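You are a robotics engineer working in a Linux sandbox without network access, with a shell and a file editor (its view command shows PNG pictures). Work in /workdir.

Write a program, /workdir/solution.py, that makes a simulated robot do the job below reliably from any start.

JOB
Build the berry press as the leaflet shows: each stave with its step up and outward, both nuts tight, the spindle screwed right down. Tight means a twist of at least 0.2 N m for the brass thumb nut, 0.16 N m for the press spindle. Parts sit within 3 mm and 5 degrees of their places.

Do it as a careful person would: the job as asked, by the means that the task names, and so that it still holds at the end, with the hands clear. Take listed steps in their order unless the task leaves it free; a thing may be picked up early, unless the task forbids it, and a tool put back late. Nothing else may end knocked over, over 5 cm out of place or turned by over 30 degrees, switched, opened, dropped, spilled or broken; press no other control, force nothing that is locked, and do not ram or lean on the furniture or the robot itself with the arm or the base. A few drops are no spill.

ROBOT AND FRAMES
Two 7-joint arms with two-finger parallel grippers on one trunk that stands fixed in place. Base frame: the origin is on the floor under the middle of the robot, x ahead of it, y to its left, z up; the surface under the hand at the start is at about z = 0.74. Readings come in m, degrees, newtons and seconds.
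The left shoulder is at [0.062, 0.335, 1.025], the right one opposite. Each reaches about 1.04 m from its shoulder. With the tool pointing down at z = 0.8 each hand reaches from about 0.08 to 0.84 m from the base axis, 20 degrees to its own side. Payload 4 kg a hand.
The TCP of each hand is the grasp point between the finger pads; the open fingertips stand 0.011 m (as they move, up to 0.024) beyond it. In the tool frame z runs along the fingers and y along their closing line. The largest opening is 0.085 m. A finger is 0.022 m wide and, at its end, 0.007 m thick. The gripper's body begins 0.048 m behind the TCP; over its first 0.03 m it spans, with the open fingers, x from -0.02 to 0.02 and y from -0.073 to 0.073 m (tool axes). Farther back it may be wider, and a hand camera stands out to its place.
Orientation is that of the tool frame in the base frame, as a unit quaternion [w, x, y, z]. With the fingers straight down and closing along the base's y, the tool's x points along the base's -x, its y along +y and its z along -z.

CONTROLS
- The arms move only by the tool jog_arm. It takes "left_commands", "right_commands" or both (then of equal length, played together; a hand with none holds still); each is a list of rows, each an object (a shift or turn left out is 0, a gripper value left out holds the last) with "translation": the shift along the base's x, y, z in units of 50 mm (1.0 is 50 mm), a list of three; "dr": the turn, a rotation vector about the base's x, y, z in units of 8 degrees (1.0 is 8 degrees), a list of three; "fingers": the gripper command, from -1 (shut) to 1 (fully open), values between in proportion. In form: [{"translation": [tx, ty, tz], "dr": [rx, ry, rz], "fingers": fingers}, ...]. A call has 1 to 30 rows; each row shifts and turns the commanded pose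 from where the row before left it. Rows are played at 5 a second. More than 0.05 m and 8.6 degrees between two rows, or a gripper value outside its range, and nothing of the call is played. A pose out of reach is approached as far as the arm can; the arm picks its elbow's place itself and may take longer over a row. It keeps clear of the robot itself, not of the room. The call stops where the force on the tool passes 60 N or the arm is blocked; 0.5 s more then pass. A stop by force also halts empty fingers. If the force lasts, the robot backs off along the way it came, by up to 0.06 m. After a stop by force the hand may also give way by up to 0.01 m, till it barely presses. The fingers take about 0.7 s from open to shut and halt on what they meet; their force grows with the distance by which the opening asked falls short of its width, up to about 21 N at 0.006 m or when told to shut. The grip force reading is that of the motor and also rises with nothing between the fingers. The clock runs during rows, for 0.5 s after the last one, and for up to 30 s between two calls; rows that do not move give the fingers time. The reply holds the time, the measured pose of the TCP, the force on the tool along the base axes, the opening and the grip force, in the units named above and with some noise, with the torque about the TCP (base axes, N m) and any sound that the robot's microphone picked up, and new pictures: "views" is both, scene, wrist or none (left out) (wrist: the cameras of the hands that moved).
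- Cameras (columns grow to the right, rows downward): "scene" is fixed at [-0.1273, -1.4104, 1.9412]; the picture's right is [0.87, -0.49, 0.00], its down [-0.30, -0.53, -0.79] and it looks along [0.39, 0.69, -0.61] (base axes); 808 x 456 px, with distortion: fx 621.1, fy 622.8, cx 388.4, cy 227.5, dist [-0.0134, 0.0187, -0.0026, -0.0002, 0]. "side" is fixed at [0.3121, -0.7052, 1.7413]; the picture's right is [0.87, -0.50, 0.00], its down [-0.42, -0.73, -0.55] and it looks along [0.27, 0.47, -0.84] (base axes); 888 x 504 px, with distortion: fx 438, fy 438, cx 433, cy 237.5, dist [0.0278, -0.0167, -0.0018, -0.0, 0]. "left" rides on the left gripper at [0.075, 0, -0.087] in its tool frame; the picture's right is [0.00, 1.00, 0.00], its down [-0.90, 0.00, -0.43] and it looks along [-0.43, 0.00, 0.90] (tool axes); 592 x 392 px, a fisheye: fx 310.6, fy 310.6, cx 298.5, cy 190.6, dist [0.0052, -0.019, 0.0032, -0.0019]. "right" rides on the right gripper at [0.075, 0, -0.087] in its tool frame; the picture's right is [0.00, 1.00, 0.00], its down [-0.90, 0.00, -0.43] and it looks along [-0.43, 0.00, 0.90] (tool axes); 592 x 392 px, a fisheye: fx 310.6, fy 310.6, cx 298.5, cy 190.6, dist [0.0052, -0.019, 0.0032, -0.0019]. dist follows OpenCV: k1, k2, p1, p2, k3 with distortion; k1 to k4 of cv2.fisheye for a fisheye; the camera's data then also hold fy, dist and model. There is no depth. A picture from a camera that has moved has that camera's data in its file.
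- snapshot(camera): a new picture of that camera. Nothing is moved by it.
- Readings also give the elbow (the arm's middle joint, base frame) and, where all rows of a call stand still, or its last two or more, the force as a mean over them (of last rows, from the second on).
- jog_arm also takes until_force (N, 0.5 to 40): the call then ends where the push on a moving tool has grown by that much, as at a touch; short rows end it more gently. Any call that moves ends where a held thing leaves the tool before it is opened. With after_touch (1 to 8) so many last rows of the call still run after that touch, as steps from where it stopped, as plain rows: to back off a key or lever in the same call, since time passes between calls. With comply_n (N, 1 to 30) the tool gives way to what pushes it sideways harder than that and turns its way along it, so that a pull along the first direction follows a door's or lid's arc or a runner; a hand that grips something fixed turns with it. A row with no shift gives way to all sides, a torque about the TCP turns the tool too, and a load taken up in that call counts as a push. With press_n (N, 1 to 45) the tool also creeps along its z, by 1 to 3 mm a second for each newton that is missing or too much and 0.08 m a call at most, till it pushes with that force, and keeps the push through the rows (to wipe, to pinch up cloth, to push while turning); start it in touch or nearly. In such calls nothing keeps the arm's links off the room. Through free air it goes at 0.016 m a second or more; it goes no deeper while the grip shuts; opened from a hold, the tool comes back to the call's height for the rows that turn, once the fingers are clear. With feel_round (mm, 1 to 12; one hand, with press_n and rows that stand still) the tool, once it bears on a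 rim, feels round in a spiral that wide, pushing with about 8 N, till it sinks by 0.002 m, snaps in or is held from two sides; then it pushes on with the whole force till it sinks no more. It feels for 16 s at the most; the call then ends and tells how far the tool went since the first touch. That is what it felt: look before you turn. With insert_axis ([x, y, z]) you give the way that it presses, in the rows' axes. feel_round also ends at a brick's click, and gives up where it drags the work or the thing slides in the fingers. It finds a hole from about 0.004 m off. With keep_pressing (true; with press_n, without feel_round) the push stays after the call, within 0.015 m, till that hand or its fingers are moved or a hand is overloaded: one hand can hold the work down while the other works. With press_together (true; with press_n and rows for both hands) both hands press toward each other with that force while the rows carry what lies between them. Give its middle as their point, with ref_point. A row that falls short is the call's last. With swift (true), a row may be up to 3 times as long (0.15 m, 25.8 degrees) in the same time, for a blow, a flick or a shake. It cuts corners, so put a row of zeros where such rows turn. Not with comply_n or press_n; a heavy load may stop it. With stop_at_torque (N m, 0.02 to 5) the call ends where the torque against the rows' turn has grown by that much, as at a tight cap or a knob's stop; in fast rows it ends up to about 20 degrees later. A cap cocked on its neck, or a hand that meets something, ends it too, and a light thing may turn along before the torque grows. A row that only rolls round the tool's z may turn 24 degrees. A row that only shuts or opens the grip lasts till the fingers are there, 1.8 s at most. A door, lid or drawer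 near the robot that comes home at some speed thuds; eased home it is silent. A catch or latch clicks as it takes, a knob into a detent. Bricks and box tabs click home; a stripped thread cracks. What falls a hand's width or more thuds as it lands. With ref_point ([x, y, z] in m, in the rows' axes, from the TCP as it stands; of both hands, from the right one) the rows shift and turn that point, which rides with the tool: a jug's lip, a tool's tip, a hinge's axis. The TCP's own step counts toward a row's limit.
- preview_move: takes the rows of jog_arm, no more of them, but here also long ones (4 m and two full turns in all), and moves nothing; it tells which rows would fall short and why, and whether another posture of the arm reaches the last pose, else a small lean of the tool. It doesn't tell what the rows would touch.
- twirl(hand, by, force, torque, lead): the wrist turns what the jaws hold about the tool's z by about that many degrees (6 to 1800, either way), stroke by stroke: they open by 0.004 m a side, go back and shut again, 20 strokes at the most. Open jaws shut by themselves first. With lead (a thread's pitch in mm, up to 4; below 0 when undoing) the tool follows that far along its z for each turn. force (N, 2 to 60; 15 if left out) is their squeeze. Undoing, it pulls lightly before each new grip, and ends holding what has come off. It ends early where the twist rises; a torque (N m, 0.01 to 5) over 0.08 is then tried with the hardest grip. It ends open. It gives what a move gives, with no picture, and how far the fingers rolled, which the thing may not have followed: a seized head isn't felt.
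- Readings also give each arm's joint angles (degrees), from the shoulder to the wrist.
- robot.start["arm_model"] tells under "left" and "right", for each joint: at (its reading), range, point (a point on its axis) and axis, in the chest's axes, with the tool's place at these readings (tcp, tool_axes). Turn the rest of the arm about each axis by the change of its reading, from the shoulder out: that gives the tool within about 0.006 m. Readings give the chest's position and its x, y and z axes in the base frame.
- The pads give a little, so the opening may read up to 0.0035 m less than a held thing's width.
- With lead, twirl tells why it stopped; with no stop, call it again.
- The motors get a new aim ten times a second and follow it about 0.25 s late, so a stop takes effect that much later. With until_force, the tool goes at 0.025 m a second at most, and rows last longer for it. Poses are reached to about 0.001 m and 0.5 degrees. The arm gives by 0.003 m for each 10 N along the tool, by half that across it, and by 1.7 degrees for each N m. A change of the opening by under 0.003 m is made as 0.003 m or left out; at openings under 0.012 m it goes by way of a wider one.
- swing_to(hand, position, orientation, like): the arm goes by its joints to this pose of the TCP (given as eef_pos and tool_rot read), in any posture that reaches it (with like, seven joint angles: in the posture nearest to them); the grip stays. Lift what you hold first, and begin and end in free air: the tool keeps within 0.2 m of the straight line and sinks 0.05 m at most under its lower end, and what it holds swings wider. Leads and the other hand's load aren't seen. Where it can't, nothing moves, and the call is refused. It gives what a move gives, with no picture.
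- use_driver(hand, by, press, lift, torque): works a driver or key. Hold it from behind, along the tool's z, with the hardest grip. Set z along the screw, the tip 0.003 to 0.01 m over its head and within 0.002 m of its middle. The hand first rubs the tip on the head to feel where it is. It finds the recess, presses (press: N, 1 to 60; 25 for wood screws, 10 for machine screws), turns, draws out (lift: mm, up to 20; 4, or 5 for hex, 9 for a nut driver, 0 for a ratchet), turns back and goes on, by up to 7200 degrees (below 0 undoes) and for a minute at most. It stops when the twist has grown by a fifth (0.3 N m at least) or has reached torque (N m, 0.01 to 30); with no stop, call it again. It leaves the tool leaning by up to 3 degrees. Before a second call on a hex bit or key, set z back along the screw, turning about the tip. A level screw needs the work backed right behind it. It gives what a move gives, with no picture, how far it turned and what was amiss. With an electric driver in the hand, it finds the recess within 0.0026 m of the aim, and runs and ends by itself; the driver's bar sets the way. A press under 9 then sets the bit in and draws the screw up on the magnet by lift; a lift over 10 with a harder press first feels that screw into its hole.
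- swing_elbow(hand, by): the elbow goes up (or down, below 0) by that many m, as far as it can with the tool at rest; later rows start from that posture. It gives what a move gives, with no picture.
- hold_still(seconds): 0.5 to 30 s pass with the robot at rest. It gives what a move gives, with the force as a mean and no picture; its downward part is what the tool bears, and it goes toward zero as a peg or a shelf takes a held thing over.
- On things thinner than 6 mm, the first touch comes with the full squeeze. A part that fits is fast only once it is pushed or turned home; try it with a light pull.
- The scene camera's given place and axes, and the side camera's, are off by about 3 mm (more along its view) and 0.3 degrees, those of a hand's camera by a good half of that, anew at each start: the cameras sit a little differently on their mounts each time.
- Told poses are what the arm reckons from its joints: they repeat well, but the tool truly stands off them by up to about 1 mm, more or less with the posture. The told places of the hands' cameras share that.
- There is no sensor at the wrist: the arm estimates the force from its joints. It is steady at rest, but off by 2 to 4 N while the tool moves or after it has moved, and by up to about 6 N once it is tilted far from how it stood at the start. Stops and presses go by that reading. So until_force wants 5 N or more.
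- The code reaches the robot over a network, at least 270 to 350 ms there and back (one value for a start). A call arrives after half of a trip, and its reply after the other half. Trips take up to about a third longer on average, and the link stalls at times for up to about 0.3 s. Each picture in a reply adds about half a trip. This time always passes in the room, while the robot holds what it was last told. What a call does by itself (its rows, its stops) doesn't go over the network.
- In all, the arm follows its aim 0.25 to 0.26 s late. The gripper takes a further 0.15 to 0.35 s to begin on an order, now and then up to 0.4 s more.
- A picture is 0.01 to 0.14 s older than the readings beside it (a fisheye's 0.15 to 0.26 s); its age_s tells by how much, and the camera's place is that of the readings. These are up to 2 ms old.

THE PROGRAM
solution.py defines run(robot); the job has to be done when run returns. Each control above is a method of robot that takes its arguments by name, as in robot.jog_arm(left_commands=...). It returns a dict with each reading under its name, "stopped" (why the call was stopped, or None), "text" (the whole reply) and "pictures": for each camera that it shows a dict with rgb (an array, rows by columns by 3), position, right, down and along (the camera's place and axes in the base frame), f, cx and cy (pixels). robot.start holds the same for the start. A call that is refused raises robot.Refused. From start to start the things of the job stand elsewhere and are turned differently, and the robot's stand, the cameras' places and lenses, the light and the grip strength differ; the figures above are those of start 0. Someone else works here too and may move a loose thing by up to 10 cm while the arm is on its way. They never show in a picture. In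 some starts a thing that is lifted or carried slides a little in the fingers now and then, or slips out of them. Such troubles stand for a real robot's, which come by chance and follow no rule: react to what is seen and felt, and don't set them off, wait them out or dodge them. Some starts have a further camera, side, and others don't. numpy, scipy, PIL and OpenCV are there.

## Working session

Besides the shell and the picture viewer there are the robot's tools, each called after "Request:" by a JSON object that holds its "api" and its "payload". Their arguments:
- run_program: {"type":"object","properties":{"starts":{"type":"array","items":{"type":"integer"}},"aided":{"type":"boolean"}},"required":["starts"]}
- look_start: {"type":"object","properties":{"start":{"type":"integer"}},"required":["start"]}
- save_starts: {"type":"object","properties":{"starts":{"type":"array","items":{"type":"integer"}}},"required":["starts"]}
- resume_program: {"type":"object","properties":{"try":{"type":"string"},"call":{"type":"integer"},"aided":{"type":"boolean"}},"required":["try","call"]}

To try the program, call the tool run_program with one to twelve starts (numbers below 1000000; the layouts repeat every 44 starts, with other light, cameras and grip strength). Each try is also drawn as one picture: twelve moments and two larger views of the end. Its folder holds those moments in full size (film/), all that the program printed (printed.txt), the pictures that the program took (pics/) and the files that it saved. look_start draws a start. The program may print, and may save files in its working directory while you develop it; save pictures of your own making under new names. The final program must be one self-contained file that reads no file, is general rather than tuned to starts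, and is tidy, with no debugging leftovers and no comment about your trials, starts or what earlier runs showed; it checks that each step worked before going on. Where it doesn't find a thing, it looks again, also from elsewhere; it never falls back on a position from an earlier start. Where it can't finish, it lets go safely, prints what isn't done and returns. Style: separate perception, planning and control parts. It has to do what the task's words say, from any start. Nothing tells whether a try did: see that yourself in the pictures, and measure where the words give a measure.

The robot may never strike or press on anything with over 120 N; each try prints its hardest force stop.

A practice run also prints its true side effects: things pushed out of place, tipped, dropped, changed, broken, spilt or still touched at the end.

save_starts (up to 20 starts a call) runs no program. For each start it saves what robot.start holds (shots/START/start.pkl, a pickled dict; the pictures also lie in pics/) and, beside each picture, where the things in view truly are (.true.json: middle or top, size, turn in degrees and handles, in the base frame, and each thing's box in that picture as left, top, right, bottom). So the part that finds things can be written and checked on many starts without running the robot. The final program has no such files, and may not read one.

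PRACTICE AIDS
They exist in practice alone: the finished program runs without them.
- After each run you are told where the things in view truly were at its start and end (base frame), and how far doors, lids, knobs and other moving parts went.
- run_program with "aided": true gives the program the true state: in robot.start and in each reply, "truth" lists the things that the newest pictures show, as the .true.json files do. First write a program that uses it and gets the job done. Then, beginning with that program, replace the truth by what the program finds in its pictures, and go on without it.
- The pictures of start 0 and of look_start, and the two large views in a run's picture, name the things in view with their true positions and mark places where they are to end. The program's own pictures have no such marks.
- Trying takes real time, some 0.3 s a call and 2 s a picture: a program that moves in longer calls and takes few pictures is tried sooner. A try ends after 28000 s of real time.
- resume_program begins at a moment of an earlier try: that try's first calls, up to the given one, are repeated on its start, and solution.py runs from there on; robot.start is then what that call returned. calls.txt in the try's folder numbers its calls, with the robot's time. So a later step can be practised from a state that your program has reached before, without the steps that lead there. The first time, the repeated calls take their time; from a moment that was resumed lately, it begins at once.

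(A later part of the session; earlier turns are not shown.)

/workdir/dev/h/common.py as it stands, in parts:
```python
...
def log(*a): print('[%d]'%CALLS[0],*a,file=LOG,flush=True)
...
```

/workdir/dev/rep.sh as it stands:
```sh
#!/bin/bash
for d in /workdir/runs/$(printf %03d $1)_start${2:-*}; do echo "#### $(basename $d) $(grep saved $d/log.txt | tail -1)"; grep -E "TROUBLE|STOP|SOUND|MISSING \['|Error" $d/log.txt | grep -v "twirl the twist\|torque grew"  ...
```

Request:
{"api": "run_program", "payload": {"starts": [21,24,25,26,29,13,22,16,18,30,27,1]}}

```text
start 21: the program crashed; ended at 1843 s after 745 calls; force stops 0; side effects: none; picture: runs/063_start21/film.png
truly, at the start (base frame, m): press base middle [0.592, -0.104, 0.836], turned -92.0 degrees; juice pan middle [0.474, 0.114, 0.755], turned -96.0 degrees; basket stave middle [0.56, -0.333, 0.792], turned -90.0 degrees; basket stave middle [0.56, -0.375, 0.792], turned -90.0 degrees; basket stave middle [0.56, -0.417, 0.792], turned -90.0 degrees; basket stave middle [0.56, -0.459, 0.792], turned -90.0 degrees; basket stave middle [0.56, -0.501, 0.792], turned -90.0 degrees; basket stave middle [0.612, -0.332, 0.792], turned -90.0 degrees; basket stave middle [0.612, -0.374, 0.792], turned -90.0 degrees; basket stave middle [0.612, -0.416, 0.792], turned -90.0 degrees; basket stave middle [0.612, -0.458, 0.792], turned -90.0 degrees; basket stave middle [0.612, -0.5, 0.792], turned -90.0 degrees; green hoop middle [0.646, 0.273, 0.748], turned 83.0 degrees; press stamp middle [0.441, 0.358, 0.788], turned 177.0 degrees; press post middle [0.328, 0.036, 0.802], turned 24.0 degrees; press post middle [0.411, -0.031, 0.802], turned 71.0 degrees
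truly, at the end (base frame, m): press base middle [0.481, 0.0, 0.836], turned -93.0 degrees; juice pan middle [0.465, 0.0, 0.783], turned -92.0 degrees; basket stave middle [0.494, -0.042, 0.819], turned 16.0 degrees; basket stave middle [0.516, -0.027, 0.819], turned 52.0 degrees; basket stave middle [0.525, -0.001, 0.819], turned 88.0 degrees; basket stave middle [0.517, 0.025, 0.819], turned 124.0 degrees; basket stave middle [0.497, 0.041, 0.819], turned 160.0 degrees; basket stave middle [0.47, 0.042, 0.819], turned -164.0 degrees; basket stave middle [0.447, 0.027, 0.819], turned -128.0 degrees; basket stave middle [0.438, 0.002, 0.819], turned -92.0 degrees; basket stave middle [0.445, -0.025, 0.819], turned -57.0 degrees; basket stave middle [0.466, -0.041, 0.819], turned -20.0 degrees; green hoop middle [0.483, 0.0, 0.855], turned 50.0 degrees; press stamp middle [0.482, 0.0, 0.838], turned 143.0 degrees; press post middle [0.485, 0.1, 0.83], turned 42.0 degrees; press post middle [0.476, -0.1, 0.83], turned 5.0 degrees
Trouble: the pan is not seen where it was.
Traceback (most recent call last):
  File "solution.py", line 2590, in run
    job.persist(steps_left[0][1])
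    ~~~~~~~~~~~^^^^^^^^^^^^^^^^^^
  File "solution.py", line 2724, in persist
    ATTEMPTS=globals().get('TRIES',8); return _pe(self,step)
                                              ~~~^^^^^^^^^^^
  File "solution.py", line 2277, in persist
    return step()
  File "solution.py", line 2740, in go
    log('== step',k,title); step(); truths(job); save(job,str(k))
                            ~~~~^^
  File "solution.py", line 2563, in screw_spindle
    hand.settle(wound_back(), tolerance=0.0006)
    ~~~~~~~~~~~^^^^^^^^^^^^^^^^^^^^^^^^^^^^^^^^
TypeError: settle() got an unexpected keyword argument 'tolerance'

start 24: the program crashed; ended at 1938 s after 787 calls; force stops 0; side effects: none; picture: runs/063_start24/film.png
truly, at the start (base frame, m): press base middle [0.564, -0.161, 0.836], turned 5.0 degrees; juice pan middle [0.612, 0.088, 0.755], turned -94.0 degrees; basket stave middle [0.637, -0.306, 0.792], turned -84.0 degrees; basket stave middle [0.641, -0.347, 0.792], turned -84.0 degrees; basket stave middle [0.646, -0.389, 0.792], turned -84.0 degrees; basket stave middle [0.65, -0.431, 0.792], turned -84.0 degrees; basket stave middle [0.654, -0.473, 0.792], turned -84.0 degrees; basket stave middle [0.689, -0.301, 0.792], turned -84.0 degrees; basket stave middle [0.693, -0.342, 0.792], turned -84.0 degrees; basket stave middle [0.697, -0.384, 0.792], turned -84.0 degrees; basket stave middle [0.702, -0.426, 0.792], turned -84.0 degrees; basket stave middle [0.706, -0.468, 0.792], turned -84.0 degrees; green hoop middle [0.72, 0.29, 0.748], turned 165.0 degrees; press stamp middle [0.422, 0.032, 0.788], turned 48.0 degrees; press post middle [0.486, 0.271, 0.802], turned 96.0 degrees; press post middle [0.375, 0.24, 0.802], turned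 52.0 degrees
truly, at the end (base frame, m): press base middle [0.48, -0.079, 0.836], turned 55.0 degrees; juice pan middle [0.495, -0.088, 0.783], turned 56.0 degrees; basket stave middle [0.494, -0.037, 0.819], turned 163.0 degrees; basket stave middle [0.467, -0.038, 0.819], turned -160.0 degrees; basket stave middle [0.446, -0.054, 0.819], turned -124.0 degrees; basket stave middle [0.438, -0.08, 0.819], turned -88.0 degrees; basket stave middle [0.447, -0.106, 0.819], turned -52.0 degrees; basket stave middle [0.47, -0.121, 0.819], turned -16.0 degrees; basket stave middle [0.497, -0.12, 0.819], turned 20.0 degrees; basket stave middle [0.519, -0.103, 0.819], turned 56.0 degrees; basket stave middle [0.526, -0.077, 0.819], turned 92.0 degrees; basket stave middle [0.517, -0.052, 0.819], turned 128.0 degrees; green hoop middle [0.482, -0.08, 0.855], turned 160.0 degrees; press stamp middle [0.482, -0.078, 0.838], turned 43.0 degrees; press post middle [0.424, -0.161, 0.83], turned -27.0 degrees; press post middle [0.538, 0.003, 0.83], turned 50.0 degrees
Trouble: the right hand stopped in row 16 (right hand): the held thing left the tool; the commanded pose is now the measured one.
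Traceback (most recent call last):
  File "solution.py", line 2590, in run
    job.persist(steps_left[0][1])
    ~~~~~~~~~~~^^^^^^^^^^^^^^^^^^
  File "solution.py", line 2724, in persist
    ATTEMPTS=globals().get('TRIES',8); return _pe(self,step)
                                              ~~~^^^^^^^^^^^
  File "solution.py", line 2277, in persist
    return step()
  File "solution.py", line 2740, in go
    log('== step',k,title); step(); truths(job); save(job,str(k))
                            ~~~~^^
  File "solution.py", line 2563, in screw_spindle
    hand.settle(wound_back(), tolerance=0.0006)
    ~~~~~~~~~~~^^^^^^^^^^^^^^^^^^^^^^^^^^^^^^^^
TypeError: settle() got an unexpected keyword argument 'tolerance'

start 25: the program crashed; ended at 1828 s after 741 calls; force stops 0; side effects: none; picture: runs/063_start25/film.png
truly, at the start (base frame, m): press base middle [0.629, -0.157, 0.836], turned -84.0 degrees; juice pan middle [0.617, 0.069, 0.755], turned -85.0 degrees; basket stave middle [0.669, -0.383, 0.792], turned -104.0 degrees; basket stave middle [0.659, -0.423, 0.792], turned -104.0 degrees; basket stave middle [0.648, -0.464, 0.792], turned -104.0 degrees; basket stave middle [0.638, -0.505, 0.792], turned -104.0 degrees; basket stave middle [0.628, -0.546, 0.792], turned -104.0 degrees; basket stave middle [0.719, -0.395, 0.792], turned -104.0 degrees; basket stave middle [0.709, -0.436, 0.792], turned -104.0 degrees; basket stave middle [0.699, -0.477, 0.792], turned -104.0 degrees; basket stave middle [0.689, -0.517, 0.792], turned -104.0 degrees; basket stave middle [0.679, -0.558, 0.792], turned -104.0 degrees; green hoop middle [0.627, 0.256, 0.748], turned 173.0 degrees; press stamp middle [0.459, 0.099, 0.788], turned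 87.0 degrees; press post middle [0.452, 0.197, 0.802], turned -165.0 degrees; press post middle [0.469, -0.13, 0.802], turned -162.0 degrees
truly, at the end (base frame, m): press base middle [0.49, -0.022, 0.836], turned -98.0 degrees; juice pan middle [0.474, -0.02, 0.783], turned -99.0 degrees; basket stave middle [0.509, 0.017, 0.819], turned 153.0 degrees; basket stave middle [0.533, -0.028, 0.819], turned 81.0 degrees; basket stave middle [0.496, -0.065, 0.819], turned 9.0 degrees; basket stave middle [0.52, -0.053, 0.819], turned 45.0 degrees; basket stave middle [0.528, -0.002, 0.819], turned 118.0 degrees; basket stave middle [0.47, -0.061, 0.819], turned -27.0 degrees; basket stave middle [0.446, -0.015, 0.819], turned -99.0 degrees; basket stave middle [0.483, 0.021, 0.819], turned -171.0 degrees; basket stave middle [0.459, 0.009, 0.819], turned -135.0 degrees; basket stave middle [0.45, -0.042, 0.819], turned -63.0 degrees; green hoop middle [0.489, -0.023, 0.855], turned 135.0 degrees; press stamp middle [0.49, -0.022, 0.838], turned 106.0 degrees; press post middle [0.476, -0.12, 0.83], turned 156.0 degrees; press post middle [0.504, 0.078, 0.83], turned -173.0 degrees
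Trouble: the hoop is not seen where it was.
Traceback (most recent call last):
  File "solution.py", line 2590, in run
    job.persist(steps_left[0][1])
    ~~~~~~~~~~~^^^^^^^^^^^^^^^^^^
  File "solution.py", line 2724, in persist
    ATTEMPTS=globals().get('TRIES',8); return _pe(self,step)
                                              ~~~^^^^^^^^^^^
  File "solution.py", line 2277, in persist
    return step()
  File "solution.py", line 2740, in go
    log('== step',k,title); step(); truths(job); save(job,str(k))
                            ~~~~^^
  File "solution.py", line 2563, in screw_spindle
    hand.settle(wound_back(), tolerance=0.0006)
    ~~~~~~~~~~~^^^^^^^^^^^^^^^^^^^^^^^^^^^^^^^^
TypeError: settle() got an unexpected keyword argument 'tolerance'

start 26: the program crashed; ended at 1874 s after 749 calls; force stops 0; side effects: none; picture: runs/063_start26/film.png
truly, at the start (base frame, m): press base middle [0.66, -0.013, 0.836], turned -100.0 degrees; juice pan middle [0.635, 0.255, 0.755], turned -87.0 degrees; basket stave middle [0.638, -0.257, 0.792], turned -89.0 degrees; basket stave middle [0.639, -0.299, 0.792], turned -89.0 degrees; basket stave middle [0.64, -0.341, 0.792], turned -89.0 degrees; basket stave middle [0.641, -0.383, 0.792], turned -89.0 degrees; basket stave middle [0.642, -0.425, 0.792], turned -89.0 degrees; basket stave middle [0.69, -0.255, 0.792], turned -89.0 degrees; basket stave middle [0.691, -0.297, 0.792], turned -89.0 degrees; basket stave middle [0.692, -0.339, 0.792], turned -89.0 degrees; basket stave middle [0.693, -0.381, 0.792], turned -89.0 degrees; basket stave middle [0.694, -0.423, 0.792], turned -89.0 degrees; green hoop middle [0.841, 0.355, 0.748], turned -153.0 degrees; press stamp middle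 [0.473, 0.233, 0.788], turned 3.0 degrees; press post middle [0.467, 0.47, 0.802], turned 139.0 degrees; press post middle [0.545, 0.372, 0.802], turned -78.0 degrees
truly, at the end (base frame, m): press base middle [0.49, 0.001, 0.836], turned -85.0 degrees; juice pan middle [0.475, 0.0, 0.783], turned -85.0 degrees; basket stave middle [0.535, 0.006, 0.819], turned 95.0 degrees; basket stave middle [0.509, -0.039, 0.819], turned 23.0 degrees; basket stave middle [0.529, -0.021, 0.819], turned 59.0 degrees; basket stave middle [0.524, 0.03, 0.819], turned 131.0 degrees; basket stave middle [0.501, 0.044, 0.819], turned 167.0 degrees; basket stave middle [0.448, -0.002, 0.819], turned -85.0 degrees; basket stave middle [0.474, 0.042, 0.819], turned -157.0 degrees; basket stave middle [0.454, 0.024, 0.819], turned -121.0 degrees; basket stave middle [0.458, -0.027, 0.819], turned -49.0 degrees; basket stave middle [0.481, -0.042, 0.819], turned -13.0 degrees; green hoop middle [0.492, 0.002, 0.855], turned 154.0 degrees; press stamp middle [0.49, 0.002, 0.838], turned 5.0 degrees; press post middle [0.498, -0.099, 0.83], turned 12.0 degrees; press post middle [0.482, 0.101, 0.83], turned -104.0 degrees
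Traceback (most recent call last):
  File "solution.py", line 2590, in run
    job.persist(steps_left[0][1])
    ~~~~~~~~~~~^^^^^^^^^^^^^^^^^^
  File "solution.py", line 2724, in persist
    ATTEMPTS=globals().get('TRIES',8); return _pe(self,step)
                                              ~~~^^^^^^^^^^^
  File "solution.py", line 2277, in persist
    return step()
  File "solution.py", line 2740, in go
    log('== step',k,title); step(); truths(job); save(job,str(k))
                            ~~~~^^
  File "solution.py", line 2563, in screw_spindle
    hand.settle(wound_back(), tolerance=0.0006)
    ~~~~~~~~~~~^^^^^^^^^^^^^^^^^^^^^^^^^^^^^^^^
TypeError: settle() got an unexpected keyword argument 'tolerance'

start 29: the program crashed; ended at 2837 s after 1206 calls; force stops 0; side effects: none; picture: runs/063_start29/film.png
truly, at the start (base frame, m): press base middle [0.645, -0.038, 0.836], turned -104.0 degrees; juice pan middle [0.582, 0.222, 0.755], turned 116.0 degrees; basket stave middle [0.643, -0.291, 0.792], turned -91.0 degrees; basket stave middle [0.642, -0.333, 0.792], turned -91.0 degrees; basket stave middle [0.641, -0.375, 0.792], turned -91.0 degrees; basket stave middle [0.641, -0.417, 0.792], turned -91.0 degrees; basket stave middle [0.64, -0.459, 0.792], turned -91.0 degrees; basket stave middle [0.695, -0.292, 0.792], turned -91.0 degrees; basket stave middle [0.694, -0.334, 0.792], turned -91.0 degrees; basket stave middle [0.693, -0.376, 0.792], turned -91.0 degrees; basket stave middle [0.693, -0.418, 0.792], turned -91.0 degrees; basket stave middle [0.692, -0.46, 0.792], turned -91.0 degrees; green hoop middle [0.636, 0.388, 0.748], turned 178.0 degrees; press stamp middle [0.408, 0.105, 0.788], turned -152.0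 degrees; press post middle [0.495, 0.358, 0.802], turned -106.0 degrees; press post middle [0.478, 0.453, 0.802], turned 142.0 degrees
truly, at the end (base frame, m): press base middle [0.49, -0.06, 0.836], turned -119.0 degrees; juice pan middle [0.477, -0.052, 0.783], turned -118.0 degrees; basket stave middle [0.53, -0.081, 0.819], turned 62.0 degrees; basket stave middle [0.484, -0.103, 0.819], turned -10.0 degrees; basket stave middle [0.51, -0.1, 0.819], turned 26.0 degrees; basket stave middle [0.534, -0.054, 0.819], turned 98.0 degrees; basket stave middle [0.523, -0.03, 0.819], turned 134.0 degrees; basket stave middle [0.453, -0.039, 0.819], turned -118.0 degrees; basket stave middle [0.499, -0.017, 0.819], turned 170.0 degrees; basket stave middle [0.472, -0.02, 0.819], turned -155.0 degrees; basket stave middle [0.447, -0.065, 0.819], turned -82.0 degrees; basket stave middle [0.459, -0.091, 0.819], turned -46.0 degrees; green hoop middle [0.491, -0.061, 0.855], turned 124.0 degrees; press stamp middle [0.491, -0.06, 0.838], turned -155.0 degrees; press post middle [0.442, -0.148, 0.83], turned 172.0 degrees; press post middle [0.539, 0.027, 0.83], turned 84.0 degrees
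Trouble: the beam is not seen where it was.
Trouble: the right hand stopped in row 3 (right hand): the held thing left the tool; the commanded pose is now the measured one.
Trouble: the pan does not go all the way down.
Trouble: the right hand stopped in row 9 (right hand): the held thing left the tool; the commanded pose is now the measured one.
Trouble: the beam does not go all the way down.
Trouble: the left hand stopped in row 3 (left hand): the held thing left the tool; the commanded pose is now the measured one.
Traceback (most recent call last):
  File "solution.py", line 2590, in run
    job.persist(steps_left[0][1])
    ~~~~~~~~~~~^^^^^^^^^^^^^^^^^^
  File "solution.py", line 2724, in persist
    ATTEMPTS=globals().get('TRIES',8); return _pe(self,step)
                                              ~~~^^^^^^^^^^^
  File "solution.py", line 2277, in persist
    return step()
  File "solution.py", line 2740, in go
    log('== step',k,title); step(); truths(job); save(job,str(k))
                            ~~~~^^
  File "solution.py", line 2563, in screw_spindle
    hand.settle(wound_back(), tolerance=0.0006)
    ~~~~~~~~~~~^^^^^^^^^^^^^^^^^^^^^^^^^^^^^^^^
TypeError: settle() got an unexpected keyword argument 'tolerance'

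start 13: the program crashed; ended at 1801 s after 717 calls; force stops 0; side effects: none; picture: runs/063_start13/film.png
truly, at the start (base frame, m): press base middle [0.639, -0.035, 0.836], turned -93.0 degrees; juice pan middle [0.568, 0.211, 0.755], turned -85.0 degrees; basket stave middle [0.64, -0.243, 0.792], turned -107.0 degrees; basket stave middle [0.628, -0.284, 0.792], turned -107.0 degrees; basket stave middle [0.616, -0.324, 0.792], turned -107.0 degrees; basket stave middle [0.603, -0.364, 0.792], turned -107.0 degrees; basket stave middle [0.591, -0.404, 0.792], turned -107.0 degrees; basket stave middle [0.69, -0.259, 0.792], turned -107.0 degrees; basket stave middle [0.678, -0.299, 0.792], turned -107.0 degrees; basket stave middle [0.665, -0.339, 0.792], turned -107.0 degrees; basket stave middle [0.653, -0.379, 0.792], turned -107.0 degrees; basket stave middle [0.64, -0.419, 0.792], turned -107.0 degrees; green hoop middle [0.716, 0.361, 0.748], turned 87.0 degrees; press stamp middle [0.402, 0.168, 0.788], turned -164.0 degrees; press post middle [0.494, 0.42, 0.802], turned 18.0 degrees; press post middle [0.454, 0.081, 0.802], turned -162.0 degrees
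truly, at the end (base frame, m): press base middle [0.431, -0.04, 0.836], turned -92.0 degrees; juice pan middle [0.415, -0.038, 0.783], turned -92.0 degrees; basket stave middle [0.446, 0.002, 0.819], turned 160.0 degrees; basket stave middle [0.468, -0.015, 0.819], turned 124.0 degrees; basket stave middle [0.475, -0.04, 0.819], turned 88.0 degrees; basket stave middle [0.466, -0.066, 0.819], turned 52.0 degrees; basket stave middle [0.444, -0.081, 0.819], turned 16.0 degrees; basket stave middle [0.416, -0.08, 0.819], turned -20.0 degrees; basket stave middle [0.395, -0.063, 0.819], turned -56.0 degrees; basket stave middle [0.387, -0.037, 0.819], turned -92.0 degrees; basket stave middle [0.396, -0.011, 0.819], turned -128.0 degrees; basket stave middle [0.419, 0.003, 0.819], turned -164.0 degrees; green hoop middle [0.432, -0.038, 0.855], turned 27.0 degrees; press stamp middle [0.431, -0.038, 0.838], turned -162.0 degrees; press post middle [0.426, -0.14, 0.83], turned -20.0 degrees; press post middle [0.435, 0.06, 0.83], turned -137.0 degrees
Traceback (most recent call last):
  File "solution.py", line 2590, in run
    job.persist(steps_left[0][1])
    ~~~~~~~~~~~^^^^^^^^^^^^^^^^^^
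  File "solution.py", line 2724, in persist
    ATTEMPTS=globals().get('TRIES',8); return _pe(self,step)
                                              ~~~^^^^^^^^^^^
  File "solution.py", line 2277, in persist
    return step()
  File "solution.py", line 2740, in go
    log('== step',k,title); step(); truths(job); save(job,str(k))
                            ~~~~^^
  File "solution.py", line 2563, in screw_spindle
    hand.settle(wound_back(), tolerance=0.0006)
    ~~~~~~~~~~~^^^^^^^^^^^^^^^^^^^^^^^^^^^^^^^^
TypeError: settle() got an unexpected keyword argument 'tolerance'

start 22: the program crashed; ended at 2603 s after 1081 calls; force stops 0; side effects: none; picture: runs/063_start22/film.png
truly, at the start (base frame, m): press base middle [0.729, -0.16, 0.836], turned 84.0 degrees; juice pan middle [0.664, 0.118, 0.755], turned -88.0 degrees; basket stave middle [0.741, -0.368, 0.792], turned -110.0 degrees; basket stave middle [0.726, -0.407, 0.792], turned -110.0 degrees; basket stave middle [0.712, -0.447, 0.792], turned -110.0 degrees; basket stave middle [0.698, -0.486, 0.792], turned -110.0 degrees; basket stave middle [0.684, -0.526, 0.792], turned -110.0 degrees; basket stave middle [0.79, -0.385, 0.792], turned -110.0 degrees; basket stave middle [0.775, -0.425, 0.792], turned -110.0 degrees; basket stave middle [0.761, -0.464, 0.792], turned -110.0 degrees; basket stave middle [0.747, -0.504, 0.792], turned -110.0 degrees; basket stave middle [0.733, -0.543, 0.792], turned -110.0 degrees; green hoop middle [0.799, 0.3, 0.748], turned 124.0 degrees; press stamp middle [0.562, 0.283, 0.788], turned 40.0 degrees; press post middle [0.589, 0.003, 0.802], turned 50.0 degrees; press post middle [0.518, 0.107, 0.802], turned 54.0 degrees
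truly, at the end (base frame, m): press base middle [0.539, 0.019, 0.836], turned 99.0 degrees; juice pan middle [0.555, 0.02, 0.783], turned 99.0 degrees; basket stave middle [0.532, -0.026, 0.819], turned -9.0 degrees; basket stave middle [0.508, -0.013, 0.819], turned -44.0 degrees; basket stave middle [0.496, 0.011, 0.819], turned -81.0 degrees; basket stave middle [0.5, 0.037, 0.819], turned -117.0 degrees; basket stave middle [0.519, 0.057, 0.819], turned -152.0 degrees; basket stave middle [0.546, 0.061, 0.819], turned 171.0 degrees; basket stave middle [0.571, 0.049, 0.819], turned 135.0 degrees; basket stave middle [0.583, 0.025, 0.819], turned 99.0 degrees; basket stave middle [0.578, -0.002, 0.819], turned 63.0 degrees; basket stave middle [0.559, -0.022, 0.819], turned 27.0 degrees; green hoop middle [0.539, 0.017, 0.855], turned 163.0 degrees; press stamp middle [0.539, 0.018, 0.838], turned 11.0 degrees; press post middle [0.555, -0.08, 0.83], turned -29.0 degrees; press post middle [0.524, 0.118, 0.83], turned 69.0 degrees
Trouble: the fingers met something on the way to the beam.
Trouble: the right hand stopped in row 9 (right hand): the held thing left the tool; the commanded pose is now the measured one.
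Trouble: the beam has slipped out of the fingers.
Trouble: the beam has slipped out of the fingers.
Traceback (most recent call last):
  File "solution.py", line 2590, in run
    job.persist(steps_left[0][1])
    ~~~~~~~~~~~^^^^^^^^^^^^^^^^^^
  File "solution.py", line 2724, in persist
    ATTEMPTS=globals().get('TRIES',8); return _pe(self,step)
                                              ~~~^^^^^^^^^^^
  File "solution.py", line 2277, in persist
    return step()
  File "solution.py", line 2740, in go
    log('== step',k,title); step(); truths(job); save(job,str(k))
                            ~~~~^^
  File "solution.py", line 2563, in screw_spindle
    hand.settle(wound_back(), tolerance=0.0006)
    ~~~~~~~~~~~^^^^^^^^^^^^^^^^^^^^^^^^^^^^^^^^
TypeError: settle() got an unexpected keyword argument 'tolerance'

start 16: the program crashed; ended at 1809 s after 734 calls; force stops 0; side effects: none; picture: runs/063_start16/film.png
truly, at the start (base frame, m): press base middle [0.572, -0.043, 0.836], turned 95.0 degrees; juice pan middle [0.576, 0.188, 0.755], turned -100.0 degrees; basket stave middle [0.61, -0.231, 0.792], turned -105.0 degrees; basket stave middle [0.599, -0.271, 0.792], turned -105.0 degrees; basket stave middle [0.588, -0.312, 0.792], turned -105.0 degrees; basket stave middle [0.577, -0.352, 0.792], turned -105.0 degrees; basket stave middle [0.566, -0.393, 0.792], turned -105.0 degrees; basket stave middle [0.661, -0.244, 0.792], turned -105.0 degrees; basket stave middle [0.65, -0.285, 0.792], turned -105.0 degrees; basket stave middle [0.638, -0.325, 0.792], turned -105.0 degrees; basket stave middle [0.627, -0.366, 0.792], turned -105.0 degrees; basket stave middle [0.616, -0.407, 0.792], turned -105.0 degrees; green hoop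 middle [0.736, 0.39, 0.748], turned -76.0 degrees; press stamp middle [0.374, 0.171, 0.788], turned -79.0 degrees; press post middle [0.396, 0.283, 0.802], turned -54.0 degrees; press post middle [0.527, 0.414, 0.802], turned -126.0 degrees
truly, at the end (base frame, m): press base middle [0.45, -0.02, 0.836], turned 95.0 degrees; juice pan middle [0.467, -0.017, 0.783], turned 95.0 degrees; basket stave middle [0.44, -0.061, 0.819], turned -13.0 degrees; basket stave middle [0.417, -0.047, 0.819], turned -49.0 degrees; basket stave middle [0.406, -0.022, 0.819], turned -86.0 degrees; basket stave middle [0.413, 0.004, 0.819], turned -121.0 degrees; basket stave middle [0.434, 0.022, 0.819], turned -157.0 degrees; basket stave middle [0.461, 0.024, 0.819], turned 167.0 degrees; basket stave middle [0.484, 0.01, 0.819], turned 131.0 degrees; basket stave middle [0.494, -0.016, 0.819], turned 94.0 degrees; basket stave middle [0.488, -0.041, 0.819], turned 59.0 degrees; basket stave middle [0.467, -0.059, 0.819], turned 23.0 degrees; green hoop middle [0.45, -0.02, 0.855], turned -99.0 degrees; press stamp middle [0.449, -0.018, 0.838], turned -103.0 degrees; press post middle [0.442, 0.079, 0.83], turned -80.0 degrees; press post middle [0.457, -0.12, 0.83], turned 148.0 degrees
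Traceback (most recent call last):
  File "solution.py", line 2590, in run
    job.persist(steps_left[0][1])
    ~~~~~~~~~~~^^^^^^^^^^^^^^^^^^
  File "solution.py", line 2724, in persist
    ATTEMPTS=globals().get('TRIES',8); return _pe(self,step)
                                              ~~~^^^^^^^^^^^
  File "solution.py", line 2277, in persist
    return step()
  File "solution.py", line 2740, in go
    log('== step',k,title); step(); truths(job); save(job,str(k))
                            ~~~~^^
  File "solution.py", line 2563, in screw_spindle
    hand.settle(wound_back(), tolerance=0.0006)
    ~~~~~~~~~~~^^^^^^^^^^^^^^^^^^^^^^^^^^^^^^^^
TypeError: settle() got an unexpected keyword argument 'tolerance'

start 18: the program crashed; ended at 1746 s after 722 calls; force stops 0; side effects: none; picture: runs/063_start18/film.png
truly, at the start (base frame, m): press base middle [0.637, 0.005, 0.836], turned -79.0 degrees; juice pan middle [0.622, 0.228, 0.755], turned -92.0 degrees; basket stave middle [0.6, -0.242, 0.792], turned -78.0 degrees; basket stave middle [0.609, -0.283, 0.792], turned -78.0 degrees; basket stave middle [0.618, -0.324, 0.792], turned -78.0 degrees; basket stave middle [0.627, -0.365, 0.792], turned -78.0 degrees; basket stave middle [0.635, -0.406, 0.792], turned -78.0 degrees; basket stave middle [0.651, -0.231, 0.792], turned -78.0 degrees; basket stave middle [0.66, -0.272, 0.792], turned -78.0 degrees; basket stave middle [0.669, -0.313, 0.792], turned -78.0 degrees; basket stave middle [0.677, -0.354, 0.792], turned -78.0 degrees; basket stave middle [0.686, -0.395, 0.792], turned -78.0 degrees; green hoop middle [0.824, 0.375, 0.748], turned 41.0 degrees; press stamp middle [0.478, 0.186, 0.788], turned -83.0 degrees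; press post middle [0.469, 0.327, 0.802], turned -25.0 degrees; press post middle [0.542, 0.358, 0.802], turned -59.0 degrees
truly, at the end (base frame, m): press base middle [0.46, -0.017, 0.836], turned -94.0 degrees; juice pan middle [0.444, -0.015, 0.783], turned -95.0 degrees; basket stave middle [0.47, -0.059, 0.819], turned 13.0 degrees; basket stave middle [0.493, -0.044, 0.819], turned 49.0 degrees; basket stave middle [0.503, -0.019, 0.819], turned 85.0 degrees; basket stave middle [0.497, 0.007, 0.819], turned 121.0 degrees; basket stave middle [0.477, 0.024, 0.819], turned 157.0 degrees; basket stave middle [0.45, 0.027, 0.819], turned -167.0 degrees; basket stave middle [0.427, 0.013, 0.819], turned -130.0 degrees; basket stave middle [0.416, -0.012, 0.819], turned -94.0 degrees; basket stave middle [0.423, -0.039, 0.819], turned -59.0 degrees; basket stave middle [0.443, -0.057, 0.819], turned -23.0 degrees; green hoop middle [0.461, -0.015, 0.855], turned -83.0 degrees; press stamp middle [0.46, -0.016, 0.838], turned -89.0 degrees; press post middle [0.452, -0.117, 0.83], turned -124.0 degrees; press post middle [0.467, 0.083, 0.83], turned -94.0 degrees
Traceback (most recent call last):
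  File "solution.py", line 2590, in run
    job.persist(steps_left[0][1])
    ~~~~~~~~~~~^^^^^^^^^^^^^^^^^^
  File "solution.py", line 2724, in persist
    ATTEMPTS=globals().get('TRIES',8); return _pe(self,step)
                                              ~~~^^^^^^^^^^^
  File "solution.py", line 2277, in persist
    return step()
  File "solution.py", line 2740, in go
    log('== step',k,title); step(); truths(job); save(job,str(k))
                            ~~~~^^
  File "solution.py", line 2563, in screw_spindle
    hand.settle(wound_back(), tolerance=0.0006)
    ~~~~~~~~~~~^^^^^^^^^^^^^^^^^^^^^^^^^^^^^^^^
TypeError: settle() got an unexpected keyword argument 'tolerance'

start 30: the program crashed; ended at 1958 s after 746 calls; force stops 0; side effects: none; picture: runs/063_start30/film.png
truly, at the start (base frame, m): press base middle [0.682, -0.121, 0.836], turned -110.0 degrees; juice pan middle [0.663, 0.122, 0.755], turned -87.0 degrees; basket stave middle [0.695, -0.34, 0.792], turned -93.0 degrees; basket stave middle [0.693, -0.382, 0.792], turned -93.0 degrees; basket stave middle [0.691, -0.424, 0.792], turned -93.0 degrees; basket stave middle [0.689, -0.466, 0.792], turned -93.0 degrees; basket stave middle [0.687, -0.507, 0.792], turned -93.0 degrees; basket stave middle [0.747, -0.342, 0.792], turned -93.0 degrees; basket stave middle [0.745, -0.384, 0.792], turned -93.0 degrees; basket stave middle [0.743, -0.426, 0.792], turned -93.0 degrees; basket stave middle [0.741, -0.468, 0.792], turned -93.0 degrees; basket stave middle [0.739, -0.51, 0.792], turned -93.0 degrees; green hoop middle [0.465, 0.374, 0.748], turned 170.0 degrees; press stamp middle [0.666, 0.279, 0.788], turned 71.0 degrees; press post middle [0.515, 0.194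, 0.802], turned -102.0 degrees; press post middle [0.481, 0.264, 0.802], turned 12.0 degrees
truly, at the end (base frame, m): press base middle [0.531, -0.06, 0.836], turned -125.0 degrees; juice pan middle [0.519, -0.05, 0.783], turned -125.0 degrees; basket stave middle [0.547, -0.1, 0.819], turned 19.0 degrees; basket stave middle [0.52, -0.101, 0.819], turned -16.0 degrees; basket stave middle [0.568, -0.083, 0.819], turned 55.0 degrees; basket stave middle [0.576, -0.057, 0.819], turned 92.0 degrees; basket stave middle [0.566, -0.032, 0.819], turned 127.0 degrees; basket stave middle [0.518, -0.018, 0.819], turned -161.0 degrees; basket stave middle [0.545, -0.017, 0.819], turned 164.0 degrees; basket stave middle [0.496, -0.034, 0.819], turned -125.0 degrees; basket stave middle [0.488, -0.06, 0.819], turned -89.0 degrees; basket stave middle [0.497, -0.086, 0.819], turned -53.0 degrees; green hoop middle [0.532, -0.058, 0.855], turned 173.0 degrees; press stamp middle [0.532, -0.059, 0.838], turned 31.0 degrees; press post middle [0.588, 0.023, 0.83], turned -132.0 degrees; press post middle [0.473, -0.142, 0.83], turned 3.0 degrees
Trouble: the pan is not seen where it was.
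Traceback (most recent call last):
  File "solution.py", line 2590, in run
    job.persist(steps_left[0][1])
    ~~~~~~~~~~~^^^^^^^^^^^^^^^^^^
  File "solution.py", line 2724, in persist
    ATTEMPTS=globals().get('TRIES',8); return _pe(self,step)
                                              ~~~^^^^^^^^^^^
  File "solution.py", line 2277, in persist
    return step()
  File "solution.py", line 2740, in go
    log('== step',k,title); step(); truths(job); save(job,str(k))
                            ~~~~^^
  File "solution.py", line 2563, in screw_spindle
    hand.settle(wound_back(), tolerance=0.0006)
    ~~~~~~~~~~~^^^^^^^^^^^^^^^^^^^^^^^^^^^^^^^^
TypeError: settle() got an unexpected keyword argument 'tolerance'

start 27: the program crashed; ended at 2020 s after 847 calls; force stops 0; side effects: none; picture: runs/063_start27/film.png
truly, at the start (base frame, m): press base middle [0.7, -0.124, 0.836], turned 93.0 degrees; juice pan middle [0.675, 0.122, 0.755], turned -93.0 degrees; basket stave middle [0.719, -0.328, 0.792], turned -117.0 degrees; basket stave middle [0.699, -0.366, 0.792], turned -117.0 degrees; basket stave middle [0.68, -0.403, 0.792], turned -117.0 degrees; basket stave middle [0.661, -0.44, 0.792], turned -117.0 degrees; basket stave middle [0.641, -0.478, 0.792], turned -117.0 degrees; basket stave middle [0.765, -0.352, 0.792], turned -117.0 degrees; basket stave middle [0.745, -0.39, 0.792], turned -117.0 degrees; basket stave middle [0.726, -0.427, 0.792], turned -117.0 degrees; basket stave middle [0.707, -0.464, 0.792], turned -117.0 degrees; basket stave middle [0.687, -0.502, 0.792], turned -117.0 degrees; green hoop middle [0.803, 0.332, 0.748], turned -55.0 degrees; press stamp middle [0.474, 0.233, 0.788], turned -94.0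 degrees; press post middle [0.466, 0.052, 0.802], turned -30.0 degrees; press post middle [0.536, 0.379, 0.802], turned -168.0 degrees
truly, at the end (base frame, m): press base middle [0.479, 0.002, 0.836], turned 92.0 degrees; juice pan middle [0.495, 0.003, 0.783], turned 92.0 degrees; basket stave middle [0.495, -0.039, 0.819], turned 21.0 degrees; basket stave middle [0.445, -0.025, 0.819], turned -51.0 degrees; basket stave middle [0.435, 0.0, 0.819], turned -87.0 degrees; basket stave middle [0.443, 0.027, 0.819], turned -124.0 degrees; basket stave middle [0.464, 0.044, 0.819], turned -159.0 degrees; basket stave middle [0.491, 0.045, 0.819], turned 165.0 degrees; basket stave middle [0.514, 0.03, 0.819], turned 129.0 degrees; basket stave middle [0.523, 0.005, 0.819], turned 92.0 degrees; basket stave middle [0.516, -0.022, 0.819], turned 56.0 degrees; basket stave middle [0.468, -0.04, 0.819], turned -15.0 degrees; green hoop middle [0.48, 0.003, 0.855], turned -173.0 degrees; press stamp middle [0.479, 0.004, 0.838], turned -98.0 degrees; press post middle [0.475, 0.102, 0.83], turned -32.0 degrees; press post middle [0.483, -0.098, 0.83], turned 30.0 degrees
Trouble: the left hand falls short of its aim.
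Traceback (most recent call last):
  File "solution.py", line 2590, in run
    job.persist(steps_left[0][1])
    ~~~~~~~~~~~^^^^^^^^^^^^^^^^^^
  File "solution.py", line 2724, in persist
    ATTEMPTS=globals().get('TRIES',8); return _pe(self,step)
                                              ~~~^^^^^^^^^^^
  File "solution.py", line 2277, in persist
    return step()
  File "solution.py", line 2740, in go
    log('== step',k,title); step(); truths(job); save(job,str(k))
                            ~~~~^^
  File "solution.py", line 2563, in screw_spindle
    hand.settle(wound_back(), tolerance=0.0006)
    ~~~~~~~~~~~^^^^^^^^^^^^^^^^^^^^^^^^^^^^^^^^
TypeError: settle() got an unexpected keyword argument 'tolerance'

start 1: the program crashed; ended at 1983 s after 893 calls; force stops 0; side effects: none; picture: runs/063_start1/film.png
truly, at the start (base frame, m): press base middle [0.6, 0.015, 0.836], turned -91.0 degrees; juice pan middle [0.574, 0.225, 0.755], turned -90.0 degrees; basket stave middle [0.558, -0.251, 0.792], turned -90.0 degrees; basket stave middle [0.558, -0.293, 0.792], turned -90.0 degrees; basket stave middle [0.558, -0.335, 0.792], turned -90.0 degrees; basket stave middle [0.558, -0.377, 0.792], turned -90.0 degrees; basket stave middle [0.558, -0.419, 0.792], turned -90.0 degrees; basket stave middle [0.61, -0.251, 0.792], turned -90.0 degrees; basket stave middle [0.61, -0.293, 0.792], turned -90.0 degrees; basket stave middle [0.61, -0.335, 0.792], turned -90.0 degrees; basket stave middle [0.61, -0.377, 0.792], turned -90.0 degrees; basket stave middle [0.61, -0.419, 0.792], turned -90.0 degrees; green hoop middle [0.561, 0.377, 0.748], turned -157.0 degrees; press stamp middle [0.429, 0.306, 0.788], turned -1.0 degrees; press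 post middle [0.338, 0.405, 0.802], turned -90.0 degrees; press post middle [0.382, 0.177, 0.802], turned -108.0 degrees
truly, at the end (base frame, m): press base middle [0.449, -0.001, 0.836], turned -91.0 degrees; juice pan middle [0.433, 0.0, 0.783], turned -91.0 degrees; basket stave middle [0.486, 0.025, 0.819], turned 125.0 degrees; basket stave middle [0.485, -0.026, 0.819], turned 53.0 degrees; basket stave middle [0.462, -0.042, 0.819], turned 17.0 degrees; basket stave middle [0.493, 0.0, 0.819], turned 89.0 degrees; basket stave middle [0.464, 0.042, 0.819], turned 161.0 degrees; basket stave middle [0.413, -0.025, 0.819], turned -54.0 degrees; basket stave middle [0.414, 0.027, 0.819], turned -126.0 degrees; basket stave middle [0.437, 0.042, 0.819], turned -163.0 degrees; basket stave middle [0.405, 0.001, 0.819], turned -91.0 degrees; basket stave middle [0.435, -0.042, 0.819], turned -18.0 degrees; green hoop middle [0.449, -0.001, 0.855], turned 175.0 degrees; press stamp middle [0.45, 0.001, 0.838], turned -30.0 degrees; press post middle [0.447, -0.101, 0.83], turned -155.0 degrees; press post middle [0.451, 0.099, 0.83], turned -99.0 degrees
Traceback (most recent call last):
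  File "solution.py", line 2590, in run
    job.persist(steps_left[0][1])
    ~~~~~~~~~~~^^^^^^^^^^^^^^^^^^
  File "solution.py", line 2724, in persist
    ATTEMPTS=globals().get('TRIES',8); return _pe(self,step)
                                              ~~~^^^^^^^^^^^
  File "solution.py", line 2277, in persist
    return step()
  File "solution.py", line 2740, in go
    log('== step',k,title); step(); truths(job); save(job,str(k))
                            ~~~~^^
  File "solution.py", line 2563, in screw_spindle
    hand.settle(wound_back(), tolerance=0.0006)
    ~~~~~~~~~~~^^^^^^^^^^^^^^^^^^^^^^^^^^^^^^^^
TypeError: settle() got an unexpected keyword argument 'tolerance'
```

```bash
cd /workdir
grep -n "settle" -B1 -A8 dev/h/full.py | head -40; N=12 W=150 dev/rep.sh 63
```

```text
20-    log('rack',len(views),['%.2f'%fit_outline(filled_rack(rack.pose@frame(yaw=t),STAVE_FACES),views,ON_TABLE,(),None,NEAR).support for t in (0,180)]); r=_lr(rack,views); log('rack',dps(rack.pose,r.pose)); return r
21:_se=Hand.settle
22:def settle(self,target,point=(0,0,0),*a):
23-    c=CALLS[0]; a0=self.aim; m0=apply(self.pose,point)-apply(target,point); _se(self,target,point,*a)
24:    log('settle',CALLS[0]-c,np.round(1000*m0,1),np.round(1000*(apply(self.pose,point)-apply(target,point)),1),np.round(1000*(apply(self.aim,point)-apply(a0,point)),1))
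25:Hand.settle=settle
26-def close_on(self,hand,name,grip):
27-    log('grip',name,hand.side,'miss',np.round(1000*(place_of(hand.pose)-place_of(self.scene[name].pose@grip.pose)),1),ps(hand.aim),'lean%.0f'%(180-tilt_of(hand.aim))); _take(self,hand,name,grip); log('opening',hand.opening)
28-Worker.close_on=close_on
29-_tw=Hand.twirl
30-def twirl(self,by,*a):
31-    r=_tw(self,by,*a); log('twirl',round(by),r,{k:v for k,v in brief(self.link.readings).items()}); return r
32-Hand.twirl=twirl
33-_ts=Hand.twist
#### 063_start1 [887] saved 23 clock 1962.3 real 1237
#### 063_start13 [711] saved 23 clock 1781.8 real 1141
#### 063_start16 [729] saved 23 clock 1797.3 real 1155
#### 063_start18 [717] saved 23 clock 1734.5 real 1128
#### 063_start21 [740] saved 23 clock 1830.9 real 1194
[130] TROUBLE the pan is not seen where it was < insert obtain take reach_for measure
[157] survey pan[0.5088 0.5507 0.7400 y-178.8 t0.0] MISSING ['post 1']
#### 063_start22 [1075] saved 23 clock 2578.1 real 1537
[92] TROUBLE the fingers met something on the way to the beam < go place_base set_aside take reach_for
[678] STOP jog_arm stopped in row 9 (right hand): the held thing left the tool
[678] SOUND ['heard: thud']
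[678] TROUBLE the right hand stopped in row 9 (right hand): the held thing left the tool < go fit_beam line_up travel move
[705] survey  MISSING ['beam']
[761] STOP jog_arm stopped in row 1 (left hand): the held thing left the tool
[761] TROUBLE the beam has slipped out of the fingers < fit_beam obtain set_aside set_down measure_load
[789] survey  MISSING ['beam']
[813] STOP jog_arm stopped in row 1 (left hand): the held thing left the tool
[813] TROUBLE the beam has slipped out of the fingers < go fit_beam obtain take measure_load
[840] survey  MISSING ['beam']
#### 063_start24 [781] saved 23 clock 1918.8 real 1193
[122] STOP jog_arm stopped in row 16 (right hand): the held thing left the tool
[122] SOUND ['heard: thud']
[122] TROUBLE the right hand stopped in row 16 (right hand): the held thing left the tool < seat <lambda> line_up travel move
#### 063_start25 [736] saved 23 clock 1815.8 real 1148
[411] TROUBLE the hoop is not seen where it was < fit_hoop obtain take reach_for measure
#### 063_start26 [743] saved 23 clock 1854.7 real 1138
#### 063_start27 [841] saved 23 clock 2001.0 real 1234
[505] TROUBLE the left hand falls short of its aim < seat <lambda> line_up travel move
[539] survey  MISSING ['post 2']
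#### 063_start29 [1200] saved 23 clock 2818.1 real 1783
[65] TROUBLE the beam is not seen where it was < place_base set_aside take reach_for measure
[109] STOP jog_arm stopped in row 3 (right hand): the held thing left the tool
[109] TROUBLE the right hand stopped in row 3 (right hand): the held thing left the tool < go place_base set_aside take move
[136] survey  MISSING ['beam']
[228] TROUBLE the pan does not go all the way down  go fit_pan insert bottom_out
[474] STOP jog_arm stopped in row 9 (right hand): the held thing left the tool
[474] TROUBLE the right hand stopped in row 9 (right hand): the held thing left the tool < fit_stave seat line_up travel move
[502] survey  MISSING ['stave 6']
[753] TROUBLE the beam does not go all the way down  go fit_beam drop_in
[780] survey  MISSING ['beam']
[889] STOP jog_arm stopped in row 3 (left hand): the held thing left the tool
[889] TROUBLE the left hand stopped in row 3 (left hand): the held thing left the tool < fit_beam obtain set_aside take move
#### 063_start30 [741] saved 23 clock 1942.5 real 1300
[105] TROUBLE the pan is not seen where it was < insert obtain take reach_for measure
[133] survey pan[0.7269 0.0925 0.7400 y-179.3 t0.0] MISSING ['beam']
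```

```bash
cd /workdir; sed -i 's/def settle(self,target,point=(0,0,0),\*a):/def settle(self,target,point=(0,0,0),*a,**k):/; s/_se(self,target,point,\*a)$/_se(self,target,point,*a,**k)/' dev/h/full.py
cat > dev/lg.sh <<'E'
#!/bin/bash
awk -F'[][]' -v a=$3 -v b=$4 '$2>=a && $2<=b' /workdir/runs/$(printf %03d $1)_start$2/log.txt | grep -v "TRUTH\|] fit \|saved\|] opening" | cut -c1-${W:-170}
E
chmod +x dev/lg.sh
echo 21; dev/lg.sh 63 21 54 185; echo 27; dev/lg.sh 63 27 490 560
```

```text
21
[54] rack 3 ['0.78', '0.49']
[54] rack [-0.2  1.5  0. ][0.  0.  0.1]
[54] == step 1 placing the base
[60] locate base 2 [0.2 1.3 0. ][ 0.  0. -0.] 0.87 937 <measure
[60] plan_move pan [0.4901 0.1119 0.7400 y174.3 t0.0] -> ('left', '[0.5570 0.4860 0.7400 y180.0 t0.0]')
[63] locate pan 1 [ 1.5 -0.7  0. ][ 0.   0.  -0.1] 1.00 72 <measure
[65] settle 1 [ 0.9 -0.1 -0.1] [-0.2 -0.3 -0.2] [-0.8  0.1  0. ]
[66] touch [-10.1   4.4 -19.1] False went -19.3 [0.4906 0.1119 0.7725 y-23.4 t150.0] [ 1.3 -0.1  1.5]
[66] grip pan left miss [-0.1  0.  -0.4] [0.4899 0.1120 0.7729 y-23.8 t150.0] lean30
[69] locate_held pan 1 [-0.2  0.3  0.4][ 0.2  0.2 -0.4] 0.97 72 <measure_load
[71] locate_held pan 1 [-0.1  0.   0. ][-0.  0. -0.] 0.96 72 <measure_load
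[74] touch [ -0.  -0. -25.] True went -14.0 [0.5568 0.4863 0.7403 y-179.8 t0.0] [ 0.2  1.1 -2.4]
[76] plan_move post [0.4114 -0.0279 0.7400 y0.0 t0.0] -> ('left', '[0.3260 0.1710 0.7400 y30.0 t0.0]')
[79] locate post 1 [-1.3 -2.9  0. ][0.  0.  4.5] 0.88 189 <measure
[84] settle 4 [ 0.9 -0.3 -0.1] [-0.6  0.4 -0. ] [-0.7 -0.   0.6]
[85] touch [  0.   0. -22.] False went -22.0 [0.4096 -0.0305 0.8437 y-55.3 t179.7] [0.6 0.4 2.5]
[85] grip post 1 left miss [-0.5  0.4 -0. ] [0.4094 -0.0309 0.8443 y-55.5 t180.0] lean0
[88] locate_held post 1 [0.2 0.1 0. ][ 0.1  0.1 -0. ] 0.75 163 <measure_load
[90] locate_held post 1 [-0.1  0.1 -0.3][-0.2 -0.4  0. ] 0.80 162 <measure_load
[93] touch [ -0.  -0. -25.] True went -15.8 [0.3264 0.1701 0.7384 y30.2 t0.1] [-0.4 -0.2  1.2]
[98] locate base 1 [ 0.6 -0.3  0. ][0. 0. 0.] 0.80 553 <measure
[103] settle 4 [ 0.3 -0.2  1. ] [-0.7 -0.4  0.6] [-0.4 -0.3 -0.3]
[104] touch [  4.8  -3.1 -21.3] False went -22.0 [0.5958 -0.0050 0.9113 y-32.3 t165.0] [0.2 0.2 2.7]
[110] settle 3 [-0.5 -0.4 -0.2] [ 0.3 -0.1 -0.2] [0.4 0.7 0.1]
[111] touch [  0.   0. -22.] False went -22.2 [0.5870 -0.2041 0.9111 y27.5 t179.6] [ 1.8 -1.3 -1.4]
[119] touch [ 0.  0. 20.] False went 20.4 [0.4711 0.1067 0.9873 y-32.5 t165.1] [-0.4  0.1 -0.9]
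[121] touch [ 0.  0. 20.] False went 19.9 [0.4761 -0.1007 0.9889 y27.7 t179.8] [-0.4 -0.6 -1.1]
[122] == step 2 the pan
[127] locate base 2 [0.7 0.  0. ][ 0.   0.  -0.4] 0.86 914 <measure
[130] locate pan 1 [ 15.6 -13.5   0. ][0.  0.  6.8] 0.07 72 <measure
[130] TROUBLE the pan is not seen where it was < insert obtain take reach_for measure
[131] touch [0. 0. 0.] False went -0.1 [0.5823 0.4781 0.8166 y-17.8 t150.3] [0.3 0.9 0.9]
[133] touch [0. 0. 0.] False went 0.0 [0.2392 -0.4990 1.0800 y-45.0 t179.7] [-0.7 -0.9 -0.9]
[157] survey pan[0.5088 0.5507 0.7400 y-178.8 t0.0] MISSING ['post 1']
[157] hunt post 10 [0.3275 0.1728 0.7400 y44.8 t0.0] mid [0.328 0.173 0.802] 13s
[167] hunt post 13 [0.3266 0.1716 0.7400 y-115.7 t0.0] mid [0.326 0.171 0.802] 18s
[167] == step 2 the pan
[172] locate base 2 [0. 0. 0.][0. 0. 0.] 0.86 913 <measure
[175] locate pan 1 [2.7 1.3 0. ][ 0.   0.  -0.9] 1.00 72 <measure
[180] settle 4 [ 0.6  0.1 -0.5] [-0.4 -0.4  0.7] [-0.5 -0.1  0.3]
[181] touch [-10.5   3.4 -19.1] False went -19.7 [0.5077 0.5489 0.7730 y-17.8 t149.9] [1.7 1.8 0.8]
[181] grip pan left miss [-0.6  0.3  0.1] [0.5078 0.5484 0.7733 y-17.7 t150.0] lean30
[184] locate_held pan 1 [-0.6  0.5  0.5][0.3 0.2 0.1] 0.99 72 <measure_load
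27
[490] presence post 0.54
[490] == step 17 post 2
[495] locate base 2 [ 0.4 -0.3  0. ][0.  0.  0.1] 0.73 757 <measure
[498] locate post 1 [-0.2 -1.6  0. ][0. 0. 5.] 0.85 133 <measure
[499] settle 0 [ 0.4 -0.1  0.1] [ 0.4 -0.1  0.1] [0. 0. 0.]
[500] touch [  6.3   4.1 -20.7] False went -20.8 [0.5328 0.3761 0.8519 y33.0 t160.3] [-0.7  0.2 -0.5]
[500] grip post 2 left miss [-0.  -0.3 -0. ] [0.5328 0.3764 0.8520 y32.9 t160.0] lean20
[503] locate_held post 1 [-0.4 -0.8 -0. ][ 0.3 -0.6  0. ] 0.36 122 <measure_load
[505] TROUBLE the left hand falls short of its aim < seat <lambda> line_up travel move
[506] touch [0. 0. 0.] False went 0.3 [0.2394 -0.5000 1.0805 y-44.6 t180.0] [1.  3.  0.6]
[507] touch [ 0.  0. 20.] False went 5.4 [0.4809 -0.0981 0.9606 y-87.8 t0.6] [-0.5 -0.5 -2.4]
[509] locate_held post 1 [ -5.5  -1.7 -16.4][-1.3  2.7 -0. ] 0.69 112 <measure_load
[512] touch [ -0.  -0. -70.] True went -53.0 [0.4739 0.3403 0.7462 y-60.0 t0.7] [-1.1  1.3 -0.2]
[539] survey  MISSING ['post 2']
[539] hunt post 10 [0.4712 0.3402 0.7400 y-142.1 t0.0] mid [0.471 0.34  0.802] 4s
[549] hunt post 13 [0.4708 0.3402 0.7400 y4.1 t0.0] mid [0.471 0.34  0.802] 4s
[549] == step 17 post 2
[554] locate base 2 [-0.1  0.   0. ][0. 0. 0.] 0.72 754 <measure
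[557] locate post 1 [1.1 0.  0. ][0.  0.  5.5] 0.77 133 <measure
```

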